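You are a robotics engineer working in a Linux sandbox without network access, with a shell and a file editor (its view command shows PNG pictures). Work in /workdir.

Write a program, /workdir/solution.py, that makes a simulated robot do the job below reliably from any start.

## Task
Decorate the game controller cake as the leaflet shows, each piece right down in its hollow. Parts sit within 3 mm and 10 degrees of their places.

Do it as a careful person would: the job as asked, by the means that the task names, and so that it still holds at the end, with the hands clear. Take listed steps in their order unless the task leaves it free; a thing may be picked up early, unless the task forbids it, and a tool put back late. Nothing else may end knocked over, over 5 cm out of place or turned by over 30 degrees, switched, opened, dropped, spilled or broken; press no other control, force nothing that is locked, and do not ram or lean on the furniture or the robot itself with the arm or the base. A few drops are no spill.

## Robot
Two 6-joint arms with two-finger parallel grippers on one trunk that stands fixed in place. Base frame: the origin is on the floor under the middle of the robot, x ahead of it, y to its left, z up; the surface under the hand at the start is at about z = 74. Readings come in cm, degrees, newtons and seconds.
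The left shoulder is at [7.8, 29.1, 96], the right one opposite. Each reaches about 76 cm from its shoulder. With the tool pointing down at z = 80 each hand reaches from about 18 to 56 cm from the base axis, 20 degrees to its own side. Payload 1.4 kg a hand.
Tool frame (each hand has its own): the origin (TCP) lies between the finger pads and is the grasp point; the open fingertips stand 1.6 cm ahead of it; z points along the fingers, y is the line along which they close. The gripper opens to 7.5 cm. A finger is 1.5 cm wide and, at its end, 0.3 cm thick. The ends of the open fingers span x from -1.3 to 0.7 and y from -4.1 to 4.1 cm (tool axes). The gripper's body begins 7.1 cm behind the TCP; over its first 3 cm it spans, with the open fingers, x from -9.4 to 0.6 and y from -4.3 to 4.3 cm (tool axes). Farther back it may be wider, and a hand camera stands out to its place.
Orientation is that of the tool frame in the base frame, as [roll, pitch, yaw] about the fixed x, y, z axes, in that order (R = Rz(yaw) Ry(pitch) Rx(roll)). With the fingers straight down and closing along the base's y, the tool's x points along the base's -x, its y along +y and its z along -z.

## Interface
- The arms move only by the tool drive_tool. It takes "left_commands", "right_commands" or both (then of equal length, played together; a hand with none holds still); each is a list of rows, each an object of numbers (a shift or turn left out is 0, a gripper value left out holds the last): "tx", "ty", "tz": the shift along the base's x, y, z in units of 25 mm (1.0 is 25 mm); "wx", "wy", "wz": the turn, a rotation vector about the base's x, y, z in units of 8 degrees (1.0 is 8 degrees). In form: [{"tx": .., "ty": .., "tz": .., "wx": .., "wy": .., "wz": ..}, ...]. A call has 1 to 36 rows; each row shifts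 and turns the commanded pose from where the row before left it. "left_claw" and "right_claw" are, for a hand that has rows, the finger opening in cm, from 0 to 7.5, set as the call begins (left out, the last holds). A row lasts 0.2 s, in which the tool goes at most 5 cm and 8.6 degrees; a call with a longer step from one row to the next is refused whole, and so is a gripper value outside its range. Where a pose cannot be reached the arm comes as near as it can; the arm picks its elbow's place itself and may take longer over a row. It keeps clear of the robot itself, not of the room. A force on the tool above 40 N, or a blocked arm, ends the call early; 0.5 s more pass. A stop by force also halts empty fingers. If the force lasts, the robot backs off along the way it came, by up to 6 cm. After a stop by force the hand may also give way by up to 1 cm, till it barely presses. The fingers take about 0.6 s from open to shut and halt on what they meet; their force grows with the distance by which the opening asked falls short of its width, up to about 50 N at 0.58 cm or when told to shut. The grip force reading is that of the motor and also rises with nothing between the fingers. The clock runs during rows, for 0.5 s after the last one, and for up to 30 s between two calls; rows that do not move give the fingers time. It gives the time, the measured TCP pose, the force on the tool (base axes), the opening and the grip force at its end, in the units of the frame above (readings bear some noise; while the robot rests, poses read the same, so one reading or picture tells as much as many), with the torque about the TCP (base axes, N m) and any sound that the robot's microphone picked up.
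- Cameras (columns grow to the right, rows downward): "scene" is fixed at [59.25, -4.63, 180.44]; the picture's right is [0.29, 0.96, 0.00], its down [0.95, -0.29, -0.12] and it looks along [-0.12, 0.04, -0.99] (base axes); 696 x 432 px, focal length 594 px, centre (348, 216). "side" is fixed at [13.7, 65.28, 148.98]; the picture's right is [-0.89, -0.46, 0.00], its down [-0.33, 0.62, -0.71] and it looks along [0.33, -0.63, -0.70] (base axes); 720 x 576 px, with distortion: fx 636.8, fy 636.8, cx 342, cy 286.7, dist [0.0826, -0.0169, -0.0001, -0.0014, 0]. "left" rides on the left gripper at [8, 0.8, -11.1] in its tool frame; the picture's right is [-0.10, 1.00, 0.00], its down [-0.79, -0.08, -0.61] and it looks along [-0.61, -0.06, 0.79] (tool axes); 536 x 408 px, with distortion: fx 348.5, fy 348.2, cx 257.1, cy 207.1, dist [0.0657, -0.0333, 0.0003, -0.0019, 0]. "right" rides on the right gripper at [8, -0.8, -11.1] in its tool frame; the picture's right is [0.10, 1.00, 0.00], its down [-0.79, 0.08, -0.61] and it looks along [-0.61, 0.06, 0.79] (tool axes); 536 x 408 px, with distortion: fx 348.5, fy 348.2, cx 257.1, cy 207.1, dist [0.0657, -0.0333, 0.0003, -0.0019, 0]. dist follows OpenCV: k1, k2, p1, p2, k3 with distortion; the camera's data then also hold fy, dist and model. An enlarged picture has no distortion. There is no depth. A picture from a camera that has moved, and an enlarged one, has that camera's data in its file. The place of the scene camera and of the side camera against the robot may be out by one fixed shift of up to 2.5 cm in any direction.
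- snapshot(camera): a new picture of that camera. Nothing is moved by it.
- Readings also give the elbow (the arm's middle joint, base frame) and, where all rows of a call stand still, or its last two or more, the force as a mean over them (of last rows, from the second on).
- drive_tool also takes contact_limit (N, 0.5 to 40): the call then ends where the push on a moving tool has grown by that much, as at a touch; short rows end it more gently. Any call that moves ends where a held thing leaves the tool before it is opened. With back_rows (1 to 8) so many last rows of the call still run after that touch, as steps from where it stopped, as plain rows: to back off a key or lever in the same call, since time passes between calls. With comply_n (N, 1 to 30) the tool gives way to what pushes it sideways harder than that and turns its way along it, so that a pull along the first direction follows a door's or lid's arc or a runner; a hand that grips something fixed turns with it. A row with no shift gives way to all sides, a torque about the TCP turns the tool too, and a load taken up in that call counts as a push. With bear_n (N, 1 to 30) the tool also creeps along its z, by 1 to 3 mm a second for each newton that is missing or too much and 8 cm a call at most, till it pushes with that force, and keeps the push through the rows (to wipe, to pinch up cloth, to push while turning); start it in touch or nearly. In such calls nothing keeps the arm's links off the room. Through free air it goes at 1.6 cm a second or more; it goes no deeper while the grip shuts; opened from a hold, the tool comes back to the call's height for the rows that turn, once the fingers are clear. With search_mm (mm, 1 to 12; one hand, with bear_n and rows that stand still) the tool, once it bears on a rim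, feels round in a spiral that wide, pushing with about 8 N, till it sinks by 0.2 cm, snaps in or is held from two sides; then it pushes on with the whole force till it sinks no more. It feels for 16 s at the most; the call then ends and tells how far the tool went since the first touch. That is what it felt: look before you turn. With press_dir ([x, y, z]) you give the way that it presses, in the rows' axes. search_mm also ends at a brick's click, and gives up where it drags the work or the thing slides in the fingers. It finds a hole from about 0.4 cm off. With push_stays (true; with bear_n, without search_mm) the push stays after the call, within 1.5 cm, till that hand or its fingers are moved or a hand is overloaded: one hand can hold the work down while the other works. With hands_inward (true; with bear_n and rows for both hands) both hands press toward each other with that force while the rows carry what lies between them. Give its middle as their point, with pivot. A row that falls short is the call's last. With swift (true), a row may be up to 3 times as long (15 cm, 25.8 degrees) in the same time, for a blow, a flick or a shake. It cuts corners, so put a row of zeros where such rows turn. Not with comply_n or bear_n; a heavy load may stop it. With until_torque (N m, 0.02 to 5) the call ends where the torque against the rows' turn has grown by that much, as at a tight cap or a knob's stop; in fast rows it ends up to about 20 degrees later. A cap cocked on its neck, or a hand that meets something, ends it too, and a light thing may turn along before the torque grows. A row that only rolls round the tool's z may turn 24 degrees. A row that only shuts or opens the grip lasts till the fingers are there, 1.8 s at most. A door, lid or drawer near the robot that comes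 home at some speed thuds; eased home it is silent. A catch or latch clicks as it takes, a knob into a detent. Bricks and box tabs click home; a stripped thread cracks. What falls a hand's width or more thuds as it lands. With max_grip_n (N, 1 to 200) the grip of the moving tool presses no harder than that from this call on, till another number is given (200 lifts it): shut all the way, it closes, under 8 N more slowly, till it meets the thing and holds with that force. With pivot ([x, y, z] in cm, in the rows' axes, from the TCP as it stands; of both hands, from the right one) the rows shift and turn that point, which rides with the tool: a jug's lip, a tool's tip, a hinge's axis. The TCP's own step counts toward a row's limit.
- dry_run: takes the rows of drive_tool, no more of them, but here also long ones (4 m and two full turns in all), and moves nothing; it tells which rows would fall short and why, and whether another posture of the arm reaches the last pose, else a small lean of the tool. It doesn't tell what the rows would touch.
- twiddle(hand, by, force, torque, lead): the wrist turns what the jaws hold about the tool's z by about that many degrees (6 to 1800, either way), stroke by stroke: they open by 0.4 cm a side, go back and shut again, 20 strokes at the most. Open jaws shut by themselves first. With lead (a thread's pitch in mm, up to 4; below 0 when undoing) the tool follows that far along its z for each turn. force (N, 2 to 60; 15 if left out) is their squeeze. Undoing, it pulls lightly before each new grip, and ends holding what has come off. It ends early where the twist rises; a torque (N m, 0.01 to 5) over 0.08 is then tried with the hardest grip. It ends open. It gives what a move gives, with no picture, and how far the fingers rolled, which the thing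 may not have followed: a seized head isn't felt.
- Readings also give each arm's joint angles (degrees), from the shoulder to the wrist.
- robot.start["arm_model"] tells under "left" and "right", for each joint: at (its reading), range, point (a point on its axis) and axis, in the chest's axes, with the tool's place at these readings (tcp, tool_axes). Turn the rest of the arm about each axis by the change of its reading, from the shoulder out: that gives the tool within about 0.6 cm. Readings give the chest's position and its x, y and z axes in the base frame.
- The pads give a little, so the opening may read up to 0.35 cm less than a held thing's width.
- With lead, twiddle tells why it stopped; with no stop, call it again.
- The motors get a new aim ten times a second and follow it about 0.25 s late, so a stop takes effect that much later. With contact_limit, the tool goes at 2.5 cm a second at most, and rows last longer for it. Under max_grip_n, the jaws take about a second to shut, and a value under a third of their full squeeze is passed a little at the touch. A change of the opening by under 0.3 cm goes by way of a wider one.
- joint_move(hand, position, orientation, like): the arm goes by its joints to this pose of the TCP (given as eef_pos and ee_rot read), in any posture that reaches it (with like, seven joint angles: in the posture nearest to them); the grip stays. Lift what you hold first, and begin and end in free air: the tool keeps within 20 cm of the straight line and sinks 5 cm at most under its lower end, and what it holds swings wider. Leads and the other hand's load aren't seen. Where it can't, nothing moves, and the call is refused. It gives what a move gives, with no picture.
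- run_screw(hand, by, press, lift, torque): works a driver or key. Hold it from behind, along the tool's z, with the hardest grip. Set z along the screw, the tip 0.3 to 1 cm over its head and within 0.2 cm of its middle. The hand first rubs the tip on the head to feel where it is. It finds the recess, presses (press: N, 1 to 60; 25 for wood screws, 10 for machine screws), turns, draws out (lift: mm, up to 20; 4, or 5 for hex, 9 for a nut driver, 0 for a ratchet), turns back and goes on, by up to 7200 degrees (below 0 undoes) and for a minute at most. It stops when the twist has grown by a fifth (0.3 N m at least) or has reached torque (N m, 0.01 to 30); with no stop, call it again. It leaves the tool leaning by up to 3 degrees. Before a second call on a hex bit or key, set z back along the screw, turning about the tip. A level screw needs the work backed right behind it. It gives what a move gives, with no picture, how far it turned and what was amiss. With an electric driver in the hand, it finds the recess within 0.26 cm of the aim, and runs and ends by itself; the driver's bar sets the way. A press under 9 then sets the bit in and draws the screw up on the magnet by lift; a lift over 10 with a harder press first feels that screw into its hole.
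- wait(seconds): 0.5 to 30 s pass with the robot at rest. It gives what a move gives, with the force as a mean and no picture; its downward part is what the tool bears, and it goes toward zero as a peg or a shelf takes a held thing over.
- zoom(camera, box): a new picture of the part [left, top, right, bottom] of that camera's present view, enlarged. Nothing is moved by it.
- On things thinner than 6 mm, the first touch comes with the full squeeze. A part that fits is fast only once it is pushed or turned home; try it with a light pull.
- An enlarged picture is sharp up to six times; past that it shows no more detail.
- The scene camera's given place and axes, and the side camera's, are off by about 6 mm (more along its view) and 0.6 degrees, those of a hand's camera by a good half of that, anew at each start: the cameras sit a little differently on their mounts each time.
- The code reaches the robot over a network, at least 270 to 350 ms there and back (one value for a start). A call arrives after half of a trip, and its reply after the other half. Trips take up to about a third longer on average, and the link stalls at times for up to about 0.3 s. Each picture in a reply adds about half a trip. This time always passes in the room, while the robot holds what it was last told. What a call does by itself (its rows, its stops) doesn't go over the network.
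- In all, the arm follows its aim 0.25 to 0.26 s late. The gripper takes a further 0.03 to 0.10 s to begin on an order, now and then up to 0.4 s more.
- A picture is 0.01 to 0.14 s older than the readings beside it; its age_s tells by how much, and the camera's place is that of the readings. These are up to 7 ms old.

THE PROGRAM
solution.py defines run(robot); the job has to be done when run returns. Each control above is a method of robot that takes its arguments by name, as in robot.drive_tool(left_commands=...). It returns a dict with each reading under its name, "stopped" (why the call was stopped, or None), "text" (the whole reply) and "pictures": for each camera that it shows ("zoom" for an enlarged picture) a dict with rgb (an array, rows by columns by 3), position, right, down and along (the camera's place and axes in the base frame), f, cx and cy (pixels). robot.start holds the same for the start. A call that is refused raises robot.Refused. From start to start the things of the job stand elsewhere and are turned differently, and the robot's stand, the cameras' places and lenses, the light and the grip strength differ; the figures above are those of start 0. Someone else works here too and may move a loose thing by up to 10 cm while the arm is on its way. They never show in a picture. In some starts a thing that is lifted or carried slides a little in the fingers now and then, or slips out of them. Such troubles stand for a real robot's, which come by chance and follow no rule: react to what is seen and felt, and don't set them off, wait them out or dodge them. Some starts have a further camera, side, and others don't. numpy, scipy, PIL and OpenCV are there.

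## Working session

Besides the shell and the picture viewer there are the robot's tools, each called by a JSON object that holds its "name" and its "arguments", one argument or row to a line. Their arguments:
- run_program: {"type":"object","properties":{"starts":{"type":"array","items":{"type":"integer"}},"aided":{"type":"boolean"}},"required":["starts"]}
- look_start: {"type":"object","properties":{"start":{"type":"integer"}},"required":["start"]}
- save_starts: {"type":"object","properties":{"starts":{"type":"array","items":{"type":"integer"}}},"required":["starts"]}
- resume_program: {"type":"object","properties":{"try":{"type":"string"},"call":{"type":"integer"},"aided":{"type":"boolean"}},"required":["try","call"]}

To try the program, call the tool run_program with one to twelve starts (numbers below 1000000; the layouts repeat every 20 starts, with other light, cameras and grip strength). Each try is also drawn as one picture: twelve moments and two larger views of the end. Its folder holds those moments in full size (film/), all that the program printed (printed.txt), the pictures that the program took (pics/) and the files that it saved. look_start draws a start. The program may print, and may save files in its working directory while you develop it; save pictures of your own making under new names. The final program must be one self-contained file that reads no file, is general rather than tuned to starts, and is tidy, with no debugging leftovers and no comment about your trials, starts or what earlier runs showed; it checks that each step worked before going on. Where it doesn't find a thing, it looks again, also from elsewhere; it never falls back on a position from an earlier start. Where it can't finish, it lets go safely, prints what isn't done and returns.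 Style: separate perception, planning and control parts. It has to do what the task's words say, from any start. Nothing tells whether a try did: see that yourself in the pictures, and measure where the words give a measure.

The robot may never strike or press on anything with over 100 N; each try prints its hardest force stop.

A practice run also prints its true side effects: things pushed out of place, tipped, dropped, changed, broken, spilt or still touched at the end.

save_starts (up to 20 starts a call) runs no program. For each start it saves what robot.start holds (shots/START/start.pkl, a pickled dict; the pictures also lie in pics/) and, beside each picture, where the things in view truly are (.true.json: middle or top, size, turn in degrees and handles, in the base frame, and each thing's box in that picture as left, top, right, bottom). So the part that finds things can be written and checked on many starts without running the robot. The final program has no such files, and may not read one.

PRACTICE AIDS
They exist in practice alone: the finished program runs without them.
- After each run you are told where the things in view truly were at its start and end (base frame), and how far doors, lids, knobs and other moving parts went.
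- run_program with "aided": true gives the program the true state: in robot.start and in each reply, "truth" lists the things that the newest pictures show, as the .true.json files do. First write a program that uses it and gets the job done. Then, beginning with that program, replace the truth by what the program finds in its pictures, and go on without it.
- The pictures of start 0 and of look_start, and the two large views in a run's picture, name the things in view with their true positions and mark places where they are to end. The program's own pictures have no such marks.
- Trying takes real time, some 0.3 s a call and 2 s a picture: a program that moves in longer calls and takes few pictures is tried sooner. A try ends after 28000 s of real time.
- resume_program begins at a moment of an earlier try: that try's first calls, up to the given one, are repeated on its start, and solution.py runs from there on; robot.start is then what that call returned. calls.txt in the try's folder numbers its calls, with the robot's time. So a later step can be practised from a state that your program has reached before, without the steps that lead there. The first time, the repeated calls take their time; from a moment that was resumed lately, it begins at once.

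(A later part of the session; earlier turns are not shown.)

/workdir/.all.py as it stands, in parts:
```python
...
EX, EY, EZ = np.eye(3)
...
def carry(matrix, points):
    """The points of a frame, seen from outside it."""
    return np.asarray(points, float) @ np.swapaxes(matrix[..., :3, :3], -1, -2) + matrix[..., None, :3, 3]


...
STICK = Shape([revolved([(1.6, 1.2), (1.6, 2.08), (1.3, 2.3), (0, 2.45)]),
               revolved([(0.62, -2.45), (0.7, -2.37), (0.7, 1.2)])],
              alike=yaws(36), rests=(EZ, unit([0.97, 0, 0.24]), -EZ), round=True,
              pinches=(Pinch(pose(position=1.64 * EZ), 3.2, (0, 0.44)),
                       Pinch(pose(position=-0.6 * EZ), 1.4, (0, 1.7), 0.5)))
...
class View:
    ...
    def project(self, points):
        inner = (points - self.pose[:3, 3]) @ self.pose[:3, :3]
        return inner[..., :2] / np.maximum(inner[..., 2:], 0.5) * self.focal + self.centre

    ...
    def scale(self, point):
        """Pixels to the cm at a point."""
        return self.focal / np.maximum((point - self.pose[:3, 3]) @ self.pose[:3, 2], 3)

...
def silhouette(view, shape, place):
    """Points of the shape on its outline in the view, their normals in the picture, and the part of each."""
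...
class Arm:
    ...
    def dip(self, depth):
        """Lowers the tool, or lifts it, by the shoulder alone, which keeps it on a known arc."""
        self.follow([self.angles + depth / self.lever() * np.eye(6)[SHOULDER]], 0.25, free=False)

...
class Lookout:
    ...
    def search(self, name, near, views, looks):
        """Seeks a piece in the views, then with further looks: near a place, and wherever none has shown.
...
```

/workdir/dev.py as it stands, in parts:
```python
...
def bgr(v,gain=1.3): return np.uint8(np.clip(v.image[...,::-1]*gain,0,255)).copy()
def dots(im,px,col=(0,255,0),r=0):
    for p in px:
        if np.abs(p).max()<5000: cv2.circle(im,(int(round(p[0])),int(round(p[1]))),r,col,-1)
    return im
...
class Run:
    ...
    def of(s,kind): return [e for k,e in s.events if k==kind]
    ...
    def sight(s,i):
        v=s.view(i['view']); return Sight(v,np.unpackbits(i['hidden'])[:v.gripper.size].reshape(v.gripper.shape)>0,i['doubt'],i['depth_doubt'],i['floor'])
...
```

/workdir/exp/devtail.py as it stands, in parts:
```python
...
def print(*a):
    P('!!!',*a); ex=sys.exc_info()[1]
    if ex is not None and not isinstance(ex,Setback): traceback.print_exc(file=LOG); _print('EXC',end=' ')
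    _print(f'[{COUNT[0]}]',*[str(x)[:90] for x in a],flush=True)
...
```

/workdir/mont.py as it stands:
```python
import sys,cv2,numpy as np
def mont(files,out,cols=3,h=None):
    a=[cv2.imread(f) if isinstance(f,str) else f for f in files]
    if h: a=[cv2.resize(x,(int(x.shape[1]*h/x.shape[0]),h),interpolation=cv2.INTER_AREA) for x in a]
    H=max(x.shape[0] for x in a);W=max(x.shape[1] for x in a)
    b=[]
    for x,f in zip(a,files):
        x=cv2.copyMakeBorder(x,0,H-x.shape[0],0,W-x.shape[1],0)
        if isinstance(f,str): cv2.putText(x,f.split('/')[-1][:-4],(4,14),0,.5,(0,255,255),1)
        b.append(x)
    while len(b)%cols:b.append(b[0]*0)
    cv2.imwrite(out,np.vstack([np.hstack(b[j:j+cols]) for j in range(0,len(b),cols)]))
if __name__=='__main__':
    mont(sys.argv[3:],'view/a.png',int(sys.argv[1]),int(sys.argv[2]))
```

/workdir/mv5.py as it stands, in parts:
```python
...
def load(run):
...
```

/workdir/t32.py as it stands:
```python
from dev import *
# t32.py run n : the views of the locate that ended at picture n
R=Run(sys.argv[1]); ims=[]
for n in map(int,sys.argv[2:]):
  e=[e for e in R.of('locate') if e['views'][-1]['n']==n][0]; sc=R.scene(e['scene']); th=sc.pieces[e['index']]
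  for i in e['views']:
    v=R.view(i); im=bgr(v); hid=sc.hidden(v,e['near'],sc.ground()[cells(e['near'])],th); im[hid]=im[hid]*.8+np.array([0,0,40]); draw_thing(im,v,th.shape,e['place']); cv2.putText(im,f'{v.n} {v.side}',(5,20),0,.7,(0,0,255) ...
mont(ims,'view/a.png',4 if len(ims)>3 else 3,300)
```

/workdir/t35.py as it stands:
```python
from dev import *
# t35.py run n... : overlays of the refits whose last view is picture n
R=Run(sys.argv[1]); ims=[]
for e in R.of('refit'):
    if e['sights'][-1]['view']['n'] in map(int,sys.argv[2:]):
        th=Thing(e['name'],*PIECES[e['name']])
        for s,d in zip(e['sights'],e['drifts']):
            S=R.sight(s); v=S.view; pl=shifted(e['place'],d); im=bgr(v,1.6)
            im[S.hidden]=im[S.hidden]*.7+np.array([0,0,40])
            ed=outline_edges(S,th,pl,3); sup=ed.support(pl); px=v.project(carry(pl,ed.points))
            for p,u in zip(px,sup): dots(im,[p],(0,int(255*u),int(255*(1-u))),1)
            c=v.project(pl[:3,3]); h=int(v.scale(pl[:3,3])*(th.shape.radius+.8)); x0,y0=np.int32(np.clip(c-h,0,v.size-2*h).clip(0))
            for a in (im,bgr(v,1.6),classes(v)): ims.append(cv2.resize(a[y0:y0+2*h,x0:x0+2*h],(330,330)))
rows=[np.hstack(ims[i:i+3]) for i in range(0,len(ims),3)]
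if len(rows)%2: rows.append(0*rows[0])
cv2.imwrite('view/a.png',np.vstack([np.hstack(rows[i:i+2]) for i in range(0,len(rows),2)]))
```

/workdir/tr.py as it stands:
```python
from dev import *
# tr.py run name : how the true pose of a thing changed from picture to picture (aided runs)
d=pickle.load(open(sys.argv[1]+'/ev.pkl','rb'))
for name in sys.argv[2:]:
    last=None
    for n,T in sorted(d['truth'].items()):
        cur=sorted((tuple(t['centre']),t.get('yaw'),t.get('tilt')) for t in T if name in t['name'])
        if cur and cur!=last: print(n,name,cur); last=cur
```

```bash
cd /workdir && cat src/g_planning.py
```

```text
# =====================================================================================================================
# Planning: where an arm can stand, how it gets there, from where it looks, and how it holds a piece.
# =====================================================================================================================

OPEN = 7.5
PICK_GAP, RELEASE_GAP = 0.65, 0.3  # between each open finger and the piece
TRAVEL_GAP, CRUISE_GAP = 1.5, 2.5  # between a travelling arm and the things, at the ends of its way and in between
ARM_GAP = 4.5  # between the arms
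HOVER = 0.8  # how far over its hollow a piece is lined up
REGRASP_COST = 6.0


def balls(body, angles):
    """Middles and radii of balls that hold the arm; those of the links come first."""
    joints = body.kinematics.joints(angles)
    links = [joints[..., :3, :] + part * np.diff(joints, axis=-2) for part in (1 / 3, 2 / 3, 1)]
    middles = np.concatenate(links + [carry(body.tool(angles), HAND_BALLS[:, :3])], -2)
    return middles, np.r_[[LINK_RADIUS] * 9, HAND_BALLS[:, 3]]


def gap_between(first, second):
    distances = np.linalg.norm(first[0][..., None, :] - second[0], axis=-1)
    return (distances - first[1][:, None] - second[1]).min((-2, -1))


def path_along(start, corners, step):
    """Joint angles on the straight ways from the start through the corners, at most this angle apart."""
    legs = [np.linspace(a, b, int(np.abs(b - a).max() / step) + 2)[1:] for a, b in zip([start, *corners], corners)]
    return np.vstack([start, *legs])


def raised(angles, height):
    """Angles at which the tool is about so much higher and turned alike."""
    return angles + height / 42 * np.array([0, -1, 0, 1, 0, 0])


def over(limit, value):
    return np.maximum(value - limit, 0)


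def looking_down(elevation, unlike=(), angle=50, axis=EZ):
    """Cost of a view that should be near, so many degrees over the plane across an axis, and unlike some others."""
    def cost(rays, distances):
        alike = sum((over(angle_between(rays, ray) / DEG, angle) / 15) ** 2 for ray in unlike)
        return ((np.arcsin(np.abs(0.9999 * rays @ axis)) / DEG - elevation) / 10) ** 2 + distances / 6 + alike
    return cost


def looking_along(direction, distance):
    """Cost of a view that should have this direction and distance."""
    def cost(rays, distances):
        return (angle_between(rays, direction) / (12 * DEG)) ** 2 + ((distances - distance) / 6) ** 2
    return cost


@dataclass
class Grasps:
    """Ways to hold a piece."""

    tools: np.ndarray  # poses of the tool in the piece's frame
    widths: np.ndarray
    bulks: np.ndarray  # in the tool's frame, the direction toward any part of the piece that is wider than that
    costs: np.ndarray

    def __getitem__(self, index):
        return Grasps(self.tools[index], self.widths[index], self.bulks[index], self.costs[index])


def on_pad(points, margin):
    near, far = finger_section(points[..., 2])[:2]
    return (points[..., 2] < FINGER[0, 0] - margin) & (points[..., 0] < near - margin) & (points[..., 0] > far + margin)


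@cache
def grasps_of(shape):
    """All grasps in which the pads cover enough of a pinch and meet nothing else of the piece."""
    found = []
    for pinch in shape.pinches:
        face = lattice(*(np.unique(np.linspace(-half, half, 21)) for half in (pinch.half[0], 0, pinch.half[1])))
        bites = lattice(np.unique(pinch.half[0] * np.array([-0.7, 0, 0.7])), [0],
                        pinch.half[1] * np.array([-1, -0.7, -0.35, 0, 0.35, 0.7, 1]))
        inner = [carry(inverse(pinch.frame), (part[:, None] * t + part * (1 - t)).reshape(-1, 3))
                 for part in shape.parts for t in (0.5, 0.8)]
        wider = [point * [1, 0, 1] for point in np.vstack(inner) if abs(point[1]) > pinch.width / 2 + 0.05]
        wider = np.unique(np.round(wider, 1), axis=0)
        bulk = unit(wider.reshape(-1, 3).sum(0))
        symmetry = np.sum(np.isclose(shape.alike @ pinch.frame[:3, 1::2], pinch.frame[:3, 1::2]).all((1, 2)))
        for rotation in about(1, np.arange(0, 360 / symmetry - 3, 7.5) * DEG):
            tools = pose(rotation, bites - 1.15 * rotation[:, 2])
            covered = on_pad(carry(inverse(tools), face), 0.05)
            spans = [np.linalg.norm(np.ptp(face[row], axis=0)) * (0.7 if pinch.half[0] else 1) if row.any() else 0
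                     for row in covered]
            free = ~on_pad(carry(inverse(tools), wider.reshape(-1, 3)), -0.25).any(1)
            costs = pinch.cost + 5 * over(np.array(spans), 0.85) + 0.4 * np.abs(bites[:, 0])
            found += [(pinch.frame @ tool, pinch.width, bulk @ rotation, cost)
                      for tool, span, cost, clear in zip(tools, spans, costs, free) if clear and span > 0.38]
    return Grasps(*map(np.array, zip(*found)))


def levelled(shape, place):
    """The same place; a round shape is turned about its axis till its y is level."""
    if not shape.round or abs(place[2, 2]) > 0.999:
        return place
    return place @ pose(about(2, np.arctan2(place[2, 1], place[2, 0])))


def gripped(shape, relative):
    """The pose in the tool's frame that a piece takes when the flat pads close on it at this pose."""
    closing = relative[1, :3]
    largest = np.abs(closing) == np.abs(closing).max()
    axis = unit(closing * ([1, 1, 0] if shape.round and not largest[2] else largest))
    way = np.cross(relative[:3, :3] @ axis, EY)
    return pose(turn(unit(way) * np.arcsin(np.linalg.norm(way))) @ relative[:3, :3], relative[:3, 3] * [1, 0, 1])


@dataclass
class Stances:
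    """For each grasp, the best joint angles at which it holds a piece at some place, that place, and their cost."""

    costs: np.ndarray
    angles: np.ndarray
    places: np.ndarray


class Planner:
    """Plans among what a scene holds, leaving out the piece that is being handled."""

    MARGINS = (0, 0.25, 0.5, 0.75, 1.25, 2, 3, 4)

    def __init__(self, scene, piece=None):
        self.scene, self.piece = scene, piece
        heights = scene.heights(piece)
        self.layers = [cv2.dilate(heights, disc(margin / CELL)) for margin in self.MARGINS]
        self.walls = distances_from(heights > scene.table + 30)

    def clearance(self, points):
        """How far points are from the things under and beside them, up to the widest margin."""
        index, height = np.ravel_multi_index(cells(points), PLAN.shape[:2]), np.float32(points[..., 2])
        gap = np.minimum(height - self.layers[0].take(index), self.MARGINS[-1])
        for layer, margin in zip(self.layers[1:], self.MARGINS):
            gap = np.minimum(gap, np.maximum(height - layer.take(index), margin + CELL / 2))
        return gap

    def gaps(self, body, angles, openings):
        """Clearance of the fingertips, and of the rest of the arm, which needs more the farther back it is."""
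        gaps = self.clearance(carry(body.tool(angles), gripper_points(openings)))
        gaps = gaps - 0.04 * over(2, np.linalg.norm(gripper_points(0), axis=-1))
        links = self.walls[cells(body.kinematics.joints(angles))].min(-1) - LINK_RADIUS
        return gaps[..., :TIP_POINTS].min(-1), np.minimum(gaps[..., TIP_POINTS:].min(-1), links)

    def headroom(self, arm, path):
        """Clearance of the arm and its load along a path, as if the whole table were as high as the cake."""
        tools = arm.body.tool(path)
        points = carry(tools, np.r_[gripper_points(arm.opening), arm.load_points()])
        return np.min([*self.gaps(arm.body, path, arm.opening), points[..., 2].min(-1) - self.scene.cake[2, 3],
                       self.clearance(points[:, len(GRIPPER_SURFACE[0]) - 1:]).min(-1)], 0)

    def ascent(self, arm, angles):
        """Joint angles on the way up from these till the arm is free to travel.

        The way is straight as far as the joints allow that with ease, and goes on about the shoulder.
        """
        kinematics, heights = arm.kinematics, np.arange(0.5, 14, 0.5)[:, None]
        path = arm.body.angles(shifted(arm.body.tool(angles), heights * EZ))
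        easy = (kinematics.room(path) > -0.5 * DEG) & ((path[:, 2] - kinematics.crank > 33 * DEG) | (heights[:, 0] < 3))
        count = np.argmin(np.r_[easy, False])
        path = np.vstack([angles, path[:count]])
        path = kinematics.limited(np.vstack([path, raised(path[-1], heights[:len(heights) - count])]))
        return path[:1 + np.argmax(np.r_[self.headroom(arm, path)[:-1] > TRAVEL_GAP + 0.2, True])]

    def is_clear(self, arm, path, margin):
        """Whether a path keeps off the other arm, and off the things by a margin that narrows only toward its ends."""
        gap, room, places = self.headroom(arm, path), arm.kinematics.room(path), arm.body.tool(path)[:, :2, 3]
        runs = np.linalg.norm(places[:, None] - places[[0, -1]], axis=-1)
        needed = np.minimum(np.minimum(gap[[0, -1]], TRAVEL_GAP) - 0.1 + 0.15 * runs, margin).min(1)
        from_other = gap_between(balls(arm.body, path), balls(arm.other.body, arm.other.angles))
        return (np.all(gap >= needed) and room.min() >= min(0, room[0], room[-1]) - 1e-6
                and from_other.min() >= min(ARM_GAP, from_other[0] - 0.3))

    def routes(self, arm, goal):
        """Corners of the clear ways to the goal: first those with room to spare, and of these the lowest."""
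        start = arm.angles
        ways = [[goal]] + [[raised(start, up), raised(goal, down), goal] for up, down in
                           sorted(itertools.product((0, 3, 6, 10, 15), repeat=2), key=sum)[1:]]
        for up, down in itertools.product((0, 5, 12), repeat=2):
            first, last = raised(start, up), raised(goal, down)
            swung = [np.r_[arm.home[0], angles[1:]] for angles in (first, last)]
            ways += [[first, arm.home, last, goal], [first, *swung, last, goal]]
        return (corners for margin in (CRUISE_GAP, TRAVEL_GAP) for corners in map(arm.kinematics.limited, ways)
                if self.is_clear(arm, path_along(start, corners, 1.2 * DEG), margin))

    def viewpoints(self, arm, target, radius, cost, others):
        """Joint angles from which the arm's camera sees a target of this radius, the best first.

        The cost is a function of the directions of view and of the distances. `others` are the other arm's angles.
        """
        body, toward = arm.body, target - arm.body.kinematics.base
        headings = np.arctan2(toward[1], toward[0]) + np.arange(-105, 106, 15) * DEG
        rotations = about(2, headings)[:, None] @ about(1, np.arange(15, -50, -7.5) * DEG) @ Kinematics.DOWN
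        looks = unit([(0, -0.33, 1), (0.35, -0.36, 1), (-0.35, -0.36, 1), (0, -0.05, 1)][:3 + (arm.opening > 7)])
        choices = itertools.product(rotations.reshape(-1, 3, 3), looks, (19, 23, 28, 34, 42, 50))
        rotations, looks, distances = map(np.array, zip(*choices))
        rays = (rotations @ body.mount[:3, :3] @ looks[..., None])[..., 0]
        angles = body.angles(pose(rotations, target - distances[:, None] * rays - rotations @ body.mount[:3, 3]))
        room = body.kinematics.room(angles)
        costs = (cost(rays, distances) + np.abs(looks[:, 0]) + 0.5 * np.abs(angles - arm.angles).max(-1)
                 + np.exp(-room / (6 * DEG)))
        order = np.argsort(np.where(room > 2.5 * DEG, costs, np.inf))[:min(900, np.sum(room > 2.5 * DEG))]
        angles, rays, costs = angles[order], rays[order], costs[order]
        line = target - rays[:, None] * (radius + np.arange(0.5, 19, 0.7))[:, None]
        middles, radii = balls(arm.other.body, others)
        from_links, from_hand = (gap_between((line, np.zeros(line.shape[1])), (middles[some], radii[some]))
                                 for some in (slice(-4), slice(-3, None)))
        costs += 8 * over(np.minimum(self.clearance(line).min(1), from_links), 1.0) + 2 * over(from_hand, 0)
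        free = self.headroom(arm, angles) > TRAVEL_GAP + 0.5
        free &= gap_between(balls(body, angles), (middles, radii)) > ARM_GAP + 2.5
        return angles[free][np.argsort(costs[free])]


class Handling(Planner):
    """Plans how one piece gets into one hollow, by way of the table where it needs a new grasp or the other hand."""

    def __init__(self, scene, arms, piece, hollow, tried):
        super().__init__(scene, piece)
        self.arms, self.hollow, self.shape, self.grasps = arms, hollow, piece.shape, grasps_of(piece.shape)
        self.tried = tried  # arms and their angles, which count as less good for another time

    def stances(self, arm, places, grasps, gap, exact=False):
        """The best stances for holding a piece at any of the places with the fingers this much apart from it.

        An exact stance is one for fine work, with a well bent elbow and the camera high enough to see.
        """
        body, kinematics = arm.body, arm.body.kinematics
        places = (np.reshape(places, (-1, 1, 4, 4)) @ pose(self.shape.alike)).reshape(-1, 4, 4)
        slants, downs = (places[:, 2, :3] @ grasps.tools[:, :3, axis].T for axis in (1, 2))
        which, grasp = np.nonzero((np.abs(slants) < np.sin(22 * DEG)) & (downs < -np.cos((48 if exact else 55) * DEG)))
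        tools, openings = places[which] @ grasps.tools[grasp], np.minimum(grasps.widths[grasp] + 2 * gap, OPEN)
        keep = self.clearance(carry(tools, gripper_points(openings, 4))).min(-1, initial=1) > 0.12
        keep &= np.sum(tools[:, 2, :3] * grasps.bulks[grasp], 1) < 0.4
        which, grasp, tools, openings = which[keep], grasp[keep], tools[keep], openings[keep]
        angles, above = body.angles(tools), body.angles(shifted(tools, 4 * EZ))
        room = np.minimum(kinematics.room(angles), kinematics.room(above))
        keep = room > 2 * DEG
        which, grasp, angles, room, openings = which[keep], grasp[keep], angles[keep], room[keep], openings[keep]
        tips, rest = self.gaps(body, angles, openings)
        bend, lean = angles[:, 2] - kinematics.crank, np.arccos(np.minimum(-downs[which, grasp], 1))
        costs = (4 * np.exp(-tips / 0.25) + 4 * np.exp(-rest / 0.4) + 2 * np.exp(-room / (6 * DEG))
                 + (slants[which, grasp] / 0.2) ** 2 + (1 + 2 * exact) * (over(bend, 50 * DEG) / (25 * DEG)) ** 2
                 + exact * (over(25 * DEG, lean) / (16 * DEG)) ** 2 + 0.3 * lean + 0.15 * np.abs(angles[:, 4:]).sum(1))
        costs += sum(2.5 * (np.abs(angles - used).max(1) < 10 * DEG) for user, used in self.tried if user is arm)
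        (middles, radii), parked = balls(body, angles), balls(arm.other.body, arm.other.home)
        from_other = np.min([gap_between((middles + height * EZ, radii), parked) for height in (0, 5, 10)], 0)
        costs[(tips < 0.12) | (rest < 0.2) | (from_other < ARM_GAP + 0.5)] = np.inf
        count = len(grasps.costs)
        best = Stances(np.full(count, np.inf), np.zeros((count, 6)), np.zeros((count, 4, 4)))
        order = np.argsort(-costs)
        best.costs[grasp[order]], best.angles[grasp[order]] = costs[order], angles[order]
        best.places[grasp[order]] = places[which[order]]
        return best

    def insertions(self, arm, grasps):
        return self.stances(arm, shifted(self.scene.cake @ self.hollow.seat(), 0.25 * EZ), grasps, RELEASE_GAP, True)

    def free_spots(self):
        """Points on the table or a board, clear of everything, within easy reach of one arm or of both."""
        heights, scene = self.layers[0], self.scene
        flat = (cv2.dilate(heights, disc(1)) - heights < 0.1) & (heights < scene.table + 1.1) & scene.open & scene.field
        space = distances_from(~flat | footprint(carry(scene.cake, TRAY)))
        merit = 2 * np.minimum(space, 6) + np.minimum(distances_from(heights > scene.table + 3), 13)
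        merit, spots = np.where(space > self.shape.radius + 1.2, merit, -np.inf), []
        reaches = [np.abs(np.linalg.norm(PLAN - arm.body.kinematics.base[:2], axis=-1) - 34) for arm in self.arms]
        for reach in 2 * (reaches + [np.max(reaches, 0)]):
            index = np.unravel_index(np.argmax(merit - 0.7 * reach), merit.shape)
            if np.isfinite(merit[index]):
                spots.append(np.r_[PLAN[index], heights[index]])
                merit = np.where(np.linalg.norm(PLAN - PLAN[index], axis=-1) < 7, -np.inf, merit)
        return spots

    def layovers(self):
        """Poses in which the piece can be left, each followed by leaning poses that fall into it, and their costs."""
        shape, spots, found = self.shape, self.free_spots(), []
        for number, rest in enumerate(shape.rests[:3 if shape is BAR else 2]):
            rotations = yaws(12) @ raising(rest)
            wobbly = number == (0 if shape is STICK else 2)  # it stands on its end
            for spot, rotation in itertools.product(spots, rotations[distinct(shape, rotations, 10 * DEG)]):
                axes = [axis for axis in rotation.T[:2] if abs(axis[2]) < 0.1 and not wobbly]
                leans = [turn(way * 13 * DEG * axis) @ rotation for axis in axes for way in (-1, 1)]
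                leaning = np.array([rotation, *leans])
                found.append((pose(leaning, spot + shape.drop(leaning)[:, None] * EZ), REGRASP_COST * (1 + wobbly)))
        return found

    def puts(self, arm, places, grasps):
        """Stances for leaving the piece at a layover: level if that is as easy, else leaning."""
        level, leaning = (self.stances(arm, some, grasps, PICK_GAP) for some in (places[:1], places[1:]))
        better = leaning.costs + 1 < level.costs
        return level.costs, Stances(np.where(better, leaning.costs + 1, level.costs),
                                    np.where(better[:, None], leaning.angles, level.angles),
                                    np.where(better[:, None, None], leaning.places, level.places))

    @cached_property
    def direct(self):
        """For each arm and grasp, what it costs to put the piece straight into the hollow."""
        return np.array([self.insertions(arm, self.grasps).costs for arm in self.arms])

    @cached_property
    def prospects(self):
        """The layovers with what it costs from each till the piece is in, and that cost for each arm and grasp."""
        layovers, onward = self.layovers(), self.direct
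        if not layovers:
            return [], onward
        both = [[self.puts(arm, places, self.grasps) for arm in self.arms] for places, _ in layovers]
        picks, puts = np.moveaxis([[(pick, put.costs) for pick, put in row] for row in both], 2, 0)
        for _ in range(3):
            values = np.array([cost for _, cost in layovers]) + (picks + self.grasps.costs + onward).min((1, 2))
            onward = np.minimum(self.direct, (puts + values[:, None, None]).min(0))
        return [(places, value) for (places, _), value in zip(layovers, values) if np.isfinite(value)], onward

    def choose_grasp(self):
        """The arm, its angles and the grasp that leads to the hollow most easily; None if none does."""
        place = levelled(self.shape, self.piece.pose)
        askew = [nudged(place, np.r_[0, 0, 0, tilt * way + 5 * DEG * EZ * (index % 2)])
                 for tilt in (7 * DEG, 14 * DEG) for index, way in enumerate(yaws(10)[:, :, 0])]
        for places in (place, askew):
            picks = [self.stances(arm, places, self.grasps, PICK_GAP) for arm in self.arms]
            start = np.array([pick.costs for pick in picks]) + self.grasps.costs
            if start.min() < 8:
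                break
        totals = start + self.direct
        if totals.min() > start.min() + 2 * REGRASP_COST:
            totals = start + self.prospects[1]
        number, grasp = np.unravel_index(np.argmin(totals), totals.shape)
        if np.isfinite(totals.min()):
            return self.arms[number], picks[number].angles[grasp], self.grasps[[grasp]]
        return None

    def choose_destination(self, arm, may_insert):
        """Where the arm should take what it holds: its angles, the piece's pose, and whether that is the hollow."""
        held = replace(arm.grasp, tools=inverse(arm.hold)[None])
        best = insertion = self.insertions(arm, held)
        cost = best.costs[0] if may_insert else np.inf
        if cost > 2 * REGRASP_COST:
            for places, value in self.prospects[0]:
                _, put = self.puts(arm, places, held)
                if put.costs[0] + value < cost:
                    best, cost = put, put.costs[0] + value
        return (best.angles[0], best.places[0], best is insertion) if np.isfinite(cost) else (*self.refuge(arm), False)

    def refuge(self, arm):
        """The arm's angles and the piece's pose for leaving it anyhow on a free spot, as low as the fingers allow."""
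        options = []
        for spot in self.free_spots():
            toward = spot - arm.kinematics.base
            rotation = about(2, np.arctan2(toward[1], toward[0])) @ about(1, -10 * DEG) @ Kinematics.DOWN
            lowest = (np.r_[arm.load_points(), gripper_points(0, 4) + 0.3 * EZ] @ rotation[2]).min()
            tool = pose(rotation, spot - lowest * EZ)
            angles = arm.body.angles(tool)
            if arm.kinematics.room(angles) > 0:
                merit = min(self.gaps(arm.body, angles, OPEN)[1], 1) - 0.01 * np.linalg.norm(toward)
                options.append((merit, angles, tool @ arm.hold))
        if not options:
            raise Setback(f"there is nowhere to put the {self.piece.name}")
        return max(options, key=lambda option: option[0])[1:]
```

```bash
cd /workdir && mkdir -p data/r030_10 && cp -r runs/030_start10/* data/r030_10/ ; python t32.py runs/030_start10 171 179 && cp view/a.png view/b.png && python t35.py runs/030_start10 166 167 172 176 277 278
```

```text
(no output)
```

View /workdir/view/b.png

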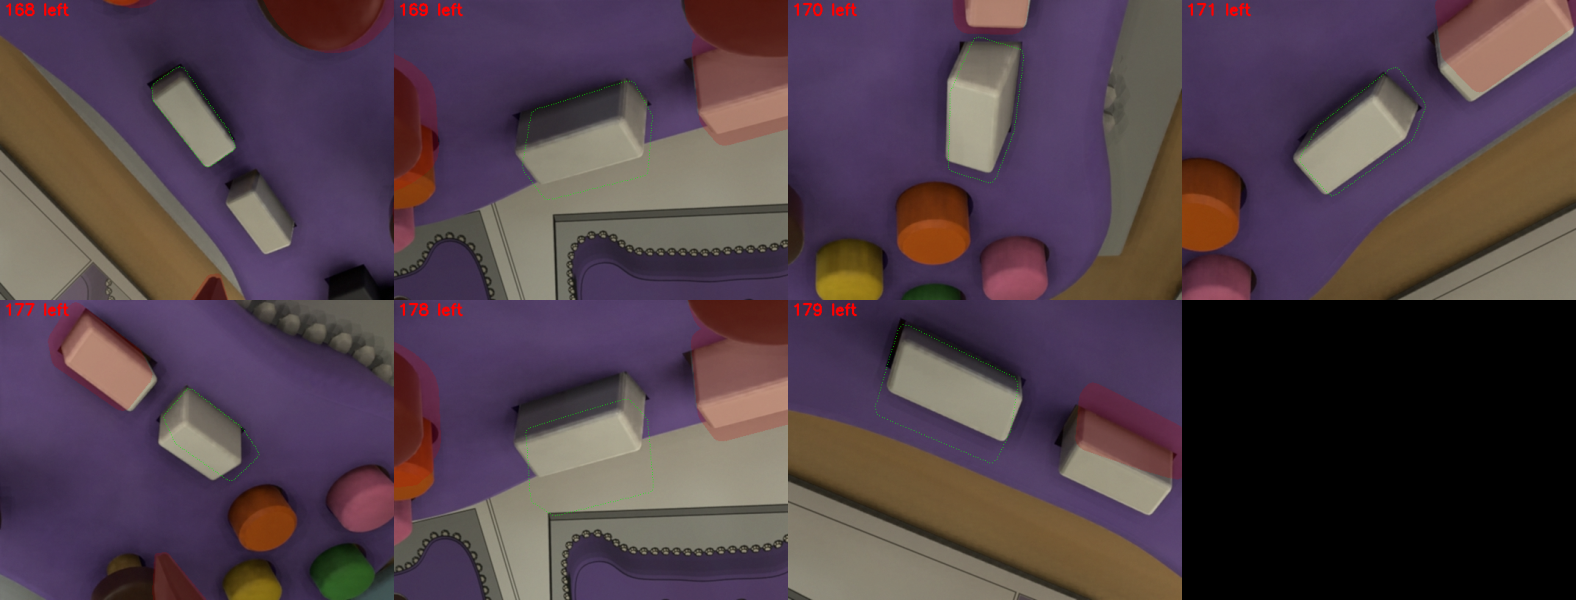

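View /workdir/view/a.png

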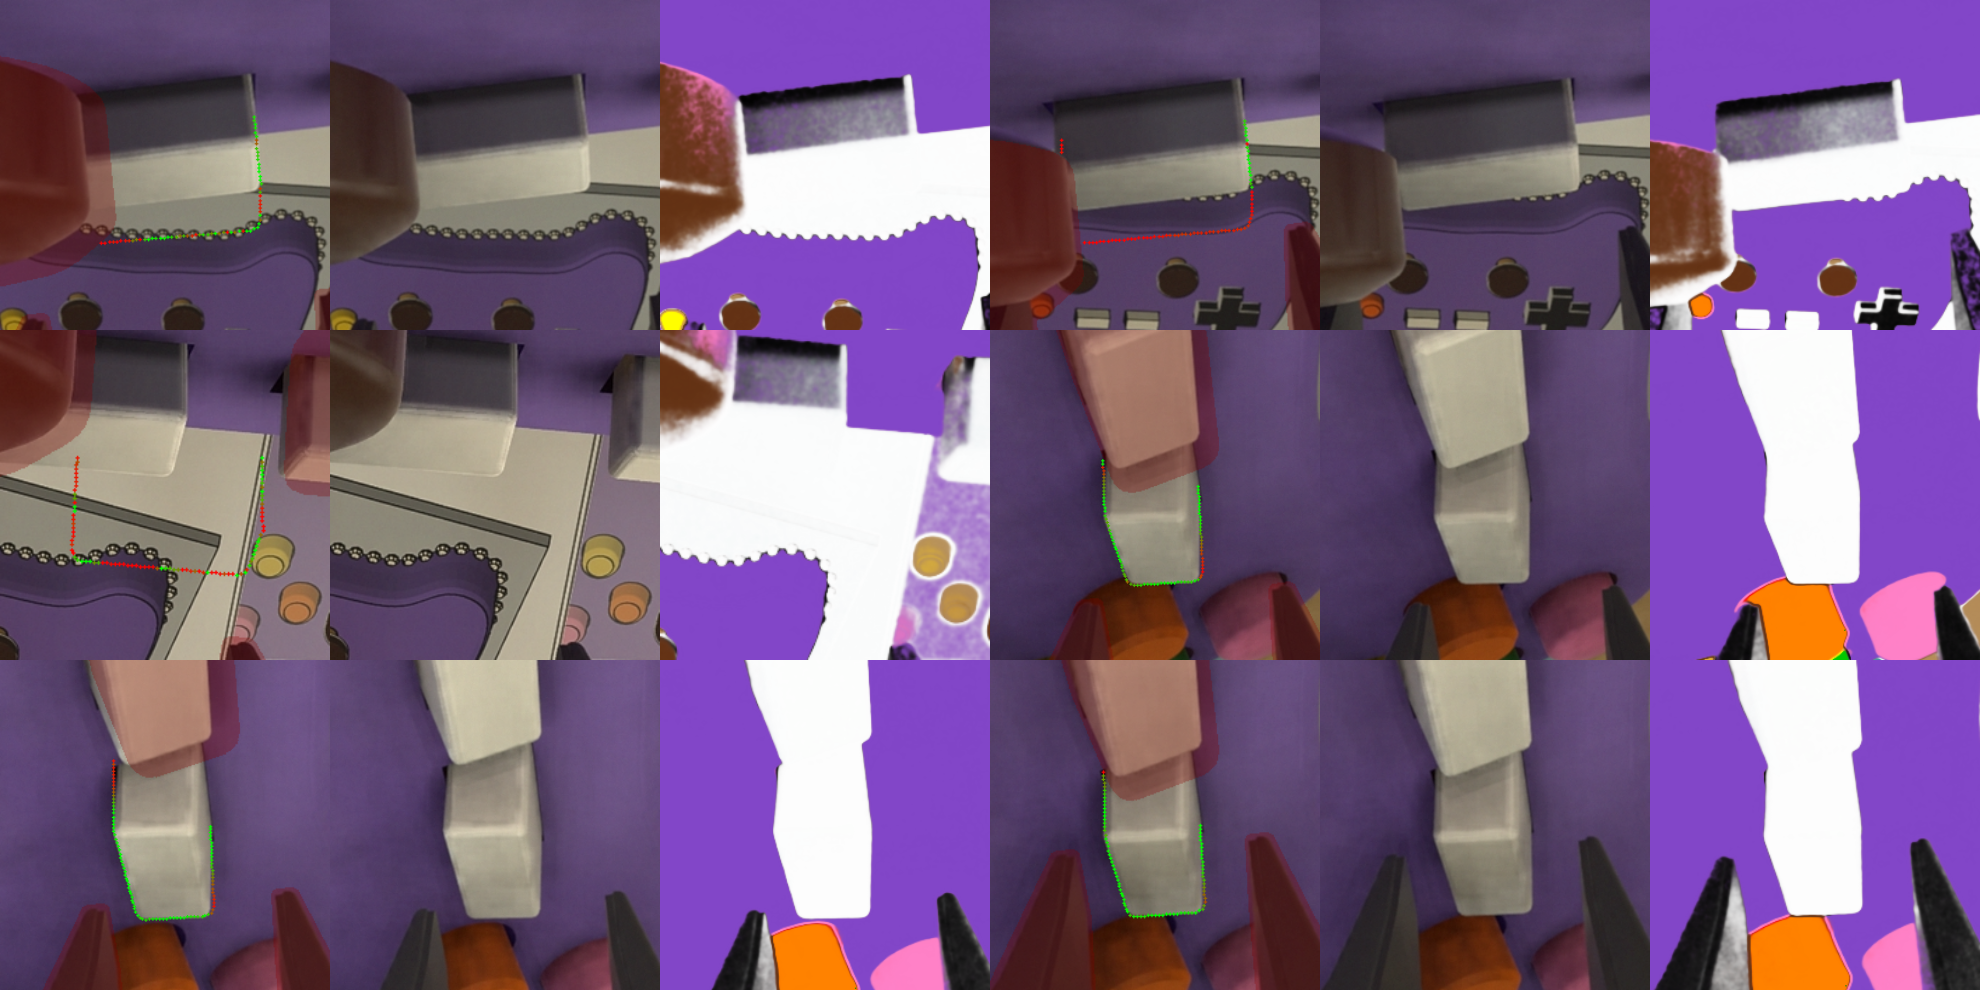

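```bash
cd /workdir && cat > t60.py <<'EOF'
import re,glob,numpy as np
rows={}
for f in sorted(glob.glob('runs/02[3-9]_*/log.txt')+glob.glob('runs/03*/log.txt')):
    for l in open(f):
        if '=====' in l: name=l.split('===== ')[1].split(' t ')[0].split()[-1]
        if ' dip ' in l and ' dip -' not in l: dip=np.array(re.search(r'sunk \[(.*?)\]',l)[1].split(),float)
        if 'ENTERED' in l or 'MISSED' in l:
            v=np.array(re.search(r'ED \[(.*?)\]',l)[1].split(),float)
            rows.setdefault((name,'ENTERED' in l),[]).append((v[2],dip[2],f.split('/')[1],l.split('|')[0][1:]))
for k,v in sorted(rows.items()):
    v.sort()
    print(k,len(v),np.percentile([x[0] for x in v],[0,5,25,50,75,100]).round(2))
    print('    ',[(float(a),float(b),c,d) for a,b,c,d in (v[:8] if k[1] else v[-5:])])
EOF
python t60.py
```

```text
('bar', False) 34 [-1.39 -1.33 -0.96 -0.72 -0.55  0.1 ]
     [(-0.42, -0.11, '026_start68', '145'), (-0.42, 0.05, '023_start42', '77'), (-0.06, 0.08, '028_start78', '75'), (-0.05, 0.1, '026_start68', '218'), (0.1, 0.56, '029_start80', '71')]
('bar', True) 89 [0.3  0.39 0.47 0.52 0.56 0.63]
     [(0.3, 0.44, '030_start10', '73'), (0.36, 0.47, '025_start79', '73'), (0.38, 0.23, '026_start67', '104'), (0.38, 0.35, '024_start45', '56'), (0.39, 0.41, '028_start71', '73'), (0.4, 0.41, '024_start45', '65'), (0.41, 0.43, '027_start63', '81'), (0.41, 0.43, '027_start64', '75')]
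('button', False) 5 [-0.66 -0.65 -0.6  -0.49 -0.23 -0.2 ]
     [(-0.66, -0.05, '029_start87', '105'), (-0.6, 0.06, '024_start43', '105'), (-0.49, 0.21, '025_start73', '78'), (-0.23, -0.13, '027_start64', '122'), (-0.2, 0.12, '028_start78', '136')]
('button', True) 168 [0.32 0.38 0.44 0.5  0.55 0.62]
     [(0.32, 0.25, '025_start69', '114'), (0.32, 0.39, '028_start81', '101'), (0.35, 0.38, '025_start73', '82'), (0.36, 0.23, '030_start20', '97'), (0.36, 0.62, '029_start82', '105'), (0.37, 0.2, '027_start64', '144'), (0.37, 0.21, '027_start68', '159'), (0.38, 0.37, '025_start79', '84')]
('cross', False) 1 [-0.69 -0.69 -0.69 -0.69 -0.69 -0.69]
     [(-0.69, -0.05, '026_start68', '58')]
('cross', True) 45 [0.33 0.43 0.5  0.53 0.55 0.58]
     [(0.33, 0.58, '027_start64', '66'), (0.39, 0.43, '030_start10', '62'), (0.43, 0.44, '025_start79', '47'), (0.43, 0.46, '029_start90', '64'), (0.45, 0.46, '023_start54', '68'), (0.45, 0.47, '029_start83', '62'), (0.47, 0.18, '026_start68', '62'), (0.48, 0.5, '024_start54', '53')]
('stick', False) 1 [-1.06 -1.06 -1.06 -1.06 -1.06 -1.06]
     [(-1.06, -0.12, '024_start54', '142')]
('stick', True) 84 [1.77 1.8  1.84 1.86 1.89 1.98]
     [(1.77, 0.6, '026_start70', '140'), (1.8, 0.2, '029_start80', '156'), (1.8, 0.26, '030_start3', '137'), (1.8, 0.41, '023_start56', '147'), (1.8, 0.5, '029_start83', '142'), (1.8, 0.54, '029_start87', '153'), (1.81, 0.37, '027_start63', '160'), (1.81, 0.51, '024_start43', '120')]
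```

```bash
cd /workdir && for r in runs/02[4-9]* runs/03*; do echo -n "$(basename $r):$(ls $r/pics 2>/dev/null| wc -l) "; done; echo; cat dev.py; python tr.py runs/030_start20 stick | tail -1; python tr.py runs/030_start3 stick | tail -1;python tr.py runs/030_start8 stick | tail -1; python - <<'EOF'
import json,glob
f=glob.glob('/workdir/shots/0/pics/*scene*.true.json')[0]
for t in json.load(open(f))['things'] if isinstance(json.load(open(f)),dict) else json.load(open(f)):
    print(t)
EOF
```

```text
024_start43:278 024_start45:262 024_start46:324 024_start48:276 024_start51:302 024_start52:284 024_start54:316 025_start66:306 025_start69:318 025_start73:282 025_start75:298 025_start77:330 025_start79:314 026_start60:312 026_start61:332 026_start67:418 026_start68:898 026_start70:324 027_start60:414 027_start62:374 027_start63:370 027_start64:402 027_start68:436 028_start65:300 028_start71:340 028_start72:342 028_start74:312 028_start76:402 028_start78:366 028_start81:316 029_start80:328 029_start82:358 029_start83:300 029_start84:324 029_start87:340 029_start88:334 029_start90:312 030_start10:590 030_start20:332 030_start3:308 030_start8:388 
import sys,glob,json,pickle,os,time
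exec(compile(''.join(open(f).read() for f in sorted(glob.glob(os.environ.get('SRC','/workdir/src')+'/[a-z]_*.py'))),'/workdir/.all.py','exec'))
open('/workdir/.all.py','w').write(''.join(open(f).read() for f in sorted(glob.glob(os.environ.get('SRC','/workdir/src')+'/[a-z]_*.py'))))
from mont import mont
np.set_printoptions(precision=2,suppress=True,linewidth=170)
def rd(r,h): return pose(Rotation.from_euler('xyz',r[h+'_ee_rot'],degrees=True).as_matrix(),r[h+'_eef_pos'])
def loadpic(f):
    p={k:(np.array(v) if isinstance(v,list) else v) for k,v in json.load(open(f[:-4]+'.json')).items()}
    p['rgb']=cv2.imread(f)[...,::-1].copy(); p['file']=f; return p
def campose(p):
    u,_,vt=np.linalg.svd(np.c_[p['right'],p['down'],p['along']]); return pose(u@vt,p['position'])
def picfiles(run):
    return sorted([f for f in glob.glob(run+'/pics/*.png') if not os.path.basename(f).startswith('000')],key=lambda f:int(os.path.basename(f).split('_')[0]))
def loadlog(run):
    L=pickle.load(open(run+'/log.pkl','rb')); fs=iter(picfiles(run))
    for e in L[1:]:
        for c,p in e[2].get('pictures',{}).items(): p['file']=next(fs)
    return L
SURVEYS=['data/s%d'%s for s in(29,24,33,35,37,39,20,25)]
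def shots(run):
    L=loadlog(run); out=[]
    for name,kw,r,ex in L:
        if name=='zoom':
            p=loadpic(r['pictures']['zoom']['file']); out.append(dict(ex['tag'],pic=p))
    return L[0][2],out
def bgr(v,gain=1.3): return np.uint8(np.clip(v.image[...,::-1]*gain,0,255)).copy()
def dots(im,px,col=(0,255,0),r=0):
    for p in px:
        if np.abs(p).max()<5000: cv2.circle(im,(int(round(p[0])),int(round(p[1]))),r,col,-1)
    return im
def draw_thing(im,v,shape,place,col=(0,255,0)): return dots(im,v.project(carry(place,silhouette(v,shape,place)[0])),col)
def draw_cake(im,v,cake,col=(0,255,0),hid=None,r=0): return dots(im,v.project(carry(cake,rim_edges(v,cake,v.gripper if hid is None else hid,2.5).points)),col,r)
PAL=dict(wood=(90,140,180),tan=(60,170,220),purple=(200,70,130),teal=(160,150,70),blue=(200,50,0),white=(255,255,255),black=(0,0,0),brown=(20,50,100),pink=(200,130,255),red=(0,0,255),orange=(0,130,255),yellow=(0,255,255),green=(0,200,0))
def classes(v): return np.uint8(sum(v.share(k)[...,None]*np.array(PAL[k]) for k in v.shares))
def load_views(run):
    st,S=shots(run); st['pictures']={h:loadpic(f'{run}/pics/000_{h}.png') for h in('left','right')} if os.path.exists(f'{run}/pics/000_left.json') else st['pictures']
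    B={h:Body(h,st) for h in('left','right')}; V=[]
    for s in S:
        b=B[s['side']]; q=b.kinematics.solve(campose(s['pic'])@inverse(b.given_mount))
        v=View(s['pic'],b,np.r_[q,s['slack']],s['opening']); v.tag=s['tag']; v.side=s['side']; V.append(v)
    return st,B,V
def load_cal(run):
    st,B,V=load_views(run)
    cake,c=pickle.load(open(run+'/cal.pkl','rb'))
    for h in B: B[h].mount,B[h].tint,B[h].errors=c[h]
    for v in V: v.update()
    tr=[t for t in st['truth'] if 'controller' in t['name']][0]
    W=cake@inverse(pose(about(2,tr['yaw']*DEG),np.array(tr['centre'])+[0,0,3]))  # true world -> my world
    return st,B,V,cake,W
class Run:
    def __init__(s,run):
        s.run=run; d=pickle.load(open(run+'/ev.pkl','rb')); s.events,s.moves,s.start=d['events'],d['moves'],d['start']; s.files=picfiles(run)
        st=dict(s.start); s.B={h:Body(h,st) for h in('left','right')}
        e=[e for k,e in s.events if k=='scene']
        if e:
            s.sc=e[0]
            for h,b in s.B.items(): b.mount,b.tint,b.errors=s.sc['bodies'][h]
    def of(s,kind): return [e for k,e in s.events if k==kind]
    def view(s,i):
        if isinstance(i,int): i=[e for e in s.of('look') if e['n']==i][0]
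        v=View(loadpic(s.files[i['n']-1]),s.B[i['side']],i['posture'],i['opening'],i['other']); v.n=i['n']; v.side=i['side']
        if i["n"]>s.sc["views"][-1]["n"]: v.pose,v.tool=i['pose'],i['tool']
        return v
    def sight(s,i):
        v=s.view(i['view']); return Sight(v,np.unpackbits(i['hidden'])[:v.gripper.size].reshape(v.gripper.shape)>0,i['doubt'],i['depth_doubt'],i['floor'])
    def scene(s,snap=None):
        sc=object.__new__(Scene); e=s.sc; sc.cake=e['cake']; sc.table=sc.cake[2,3]-6
        sc.boards=[Thing('box',BOARD,('teal',),p) for p in e['boards']]; sc.holders=[Thing('box',HOLDER,('white',),p) for p in e['holders']]
        sc.open=np.unpackbits(e['open'])[:PLAN[...,0].size].reshape(PLAN.shape[:2])>0; sc.bounds=np.float32(e['bounds'])+np.float32(sc.table); sc.pieces=[]; sc.filled={}; sc.field=np.unpackbits(e.get('field',e['open']))[:PLAN[...,0].size].reshape(PLAN.shape[:2])>0
        if snap: sc.cake=snap['cake']; sc.pieces=[Thing(n,*PIECES[n],p,u) for n,p,u in snap['pieces']]; sc.filled={HOLLOWS[h]:sc.pieces[i] for h,i in snap.get('filled',{}).items()}
        return sc
159 stick [((49.6, 6.0, 80.4), -42.0, 0), ((49.9, -2.0, 80.4), 52.0, 0), ((52.4, 30.8, 75.4), -90.0, 0)]
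147 stick [((42.6, 6.7, 80.4), 68.0, 0), ((50.6, 6.9, 80.4), 6.0, 0), ((51.5, 34.6, 75.4), -88.0, 0)]
183 stick [((49.3, 3.0, 80.4), -69.0, 0), ((49.4, 11.0, 80.4), -158.0, 0), ((51.5, 34.5, 75.4), -90.0, 0)]
{'name': 'controller cake', 'centre': [52.2, 2.0, 77.0], 'size': [32.0, 21.0, 6.0], 'yaw': -88.0, 'tilt': 0, 'foot_top_z': [74.0, 80.0], 'box': [269, 161, 477, 330]}
{'name': 'pink sugar button', 'centre': [48.4, -15.7, 75.0], 'size': [2.0, 2.0, 1.9], 'yaw': -161.0, 'tilt': 90, 'foot_top_z': [73.6, 76.4], 'box': [264, 247, 277, 261]}
{'name': 'green sugar button', 'centre': [63.9, -20.9, 75.0], 'size': [2.0, 2.0, 1.9], 'yaw': -156.0, 'tilt': 0, 'foot_top_z': [74.0, 75.9], 'box': [262, 341, 274, 353]}
{'name': 'yellow sugar button', 'centre': [58.1, -36.9, 75.0], 'size': [2.0, 2.0, 1.9], 'yaw': 138.0, 'tilt': 0, 'foot_top_z': [74.0, 75.9], 'box': [164, 337, 178, 349]}
{'name': 'orange sugar button', 'centre': [37.9, -26.6, 75.0], 'size': [2.0, 2.0, 1.9], 'yaw': 19.0, 'tilt': 0, 'foot_top_z': [74.0, 75.9], 'box': [190, 210, 203, 222]}
{'name': 'sugar cross', 'centre': [44.3, 38.8, 75.9], 'size': [5.0, 5.0, 1.8], 'yaw': -108.0, 'tilt': 0, 'foot_top_z': [75.0, 76.8], 'box': [539, 126, 569, 155]}
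{'name': 'sugar bar', 'centre': [38.4, 26.1, 74.9], 'size': [2.6, 1.2, 1.8], 'yaw': 84.0, 'tilt': 0, 'foot_top_z': [74.0, 75.8], 'box': [467, 127, 484, 138]}
{'name': 'chocolate thumb stick', 'centre': [50.8, 26.9, 77.4], 'size': [3.2, 3.2, 4.9], 'yaw': -21.0, 'tilt': 0, 'foot_top_z': [75.0, 79.9], 'box': [498, 182, 518, 201]}
{'name': 'sugar bar', 'centre': [36.5, 30.6, 74.9], 'size': [2.6, 1.2, 1.8], 'yaw': -129.0, 'tilt': 0, 'foot_top_z': [74.0, 75.8], 'box': [487, 109, 504, 122]}
{'name': 'chocolate thumb stick', 'centre': [36.3, 15.3, 76.4], 'size': [3.2, 3.2, 4.9], 'yaw': 73.0, 'tilt': 0, 'foot_top_z': [74.0, 78.9], 'box': [408, 125, 427, 144]}
{'name': 'red sugar button', 'centre': [46.5, -30.5, 75.9], 'size': [2.0, 2.0, 1.9], 'yaw': 90.0, 'tilt': 0, 'foot_top_z': [75.0, 76.9], 'box': [180, 262, 193, 274]}
{'name': 'stick board', 'centre': [52.5, 30.7, 75.4], 'size': [17.0, 19.0, 2.8], 'yaw': -90.0, 'tilt': 0, 'foot_top_z': [74.0, 76.8], 'box': [463, 139, 587, 262]}
{'name': 'button board', 'centre': [51.5, -26.5, 74.5], 'size': [17.0, 19.0, 1.0], 'yaw': -90.0, 'tilt': 0, 'foot_top_z': [74.0, 75.0], 'box': [158, 224, 279, 355]}
```

```bash
cd /workdir && cat > t61.py <<'EOF'
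from dev import *
# seated sticks at their nominal seats
ims=[]
for run in sys.argv[1:]:
    R=Run(run)
    for e in [e for e in R.of('refit') if e['by']=='seated' and e['name']=='stick'][:2]:
        for s in e['sights']:
            S=R.sight(s); v=S.view; pl=e['start']; im=bgr(v,1.9)
            c=v.project(pl[:3,3]+.9*EZ); h=int(v.scale(pl[:3,3])*2.6); x0,y0=np.int32(np.clip(c-h,0,v.size-2*h).clip(0))
            k=480/(2*h); big=cv2.resize(im[y0:y0+2*h,x0:x0+2*h],(480,480),interpolation=cv2.INTER_CUBIC)
            px=(v.project(carry(pl,silhouette(v,STICK,pl)[0]))-[x0,y0]+.5)*k-.5
            ims.append(dots(big,px,(0,255,0),1))
cv2.imwrite('view/a.png',np.vstack([np.hstack(ims[i:i+4]) for i in range(0,len(ims),4)]))
EOF
python t61.py runs/029_start83 runs/029_start90
```

```text
(no output)
```

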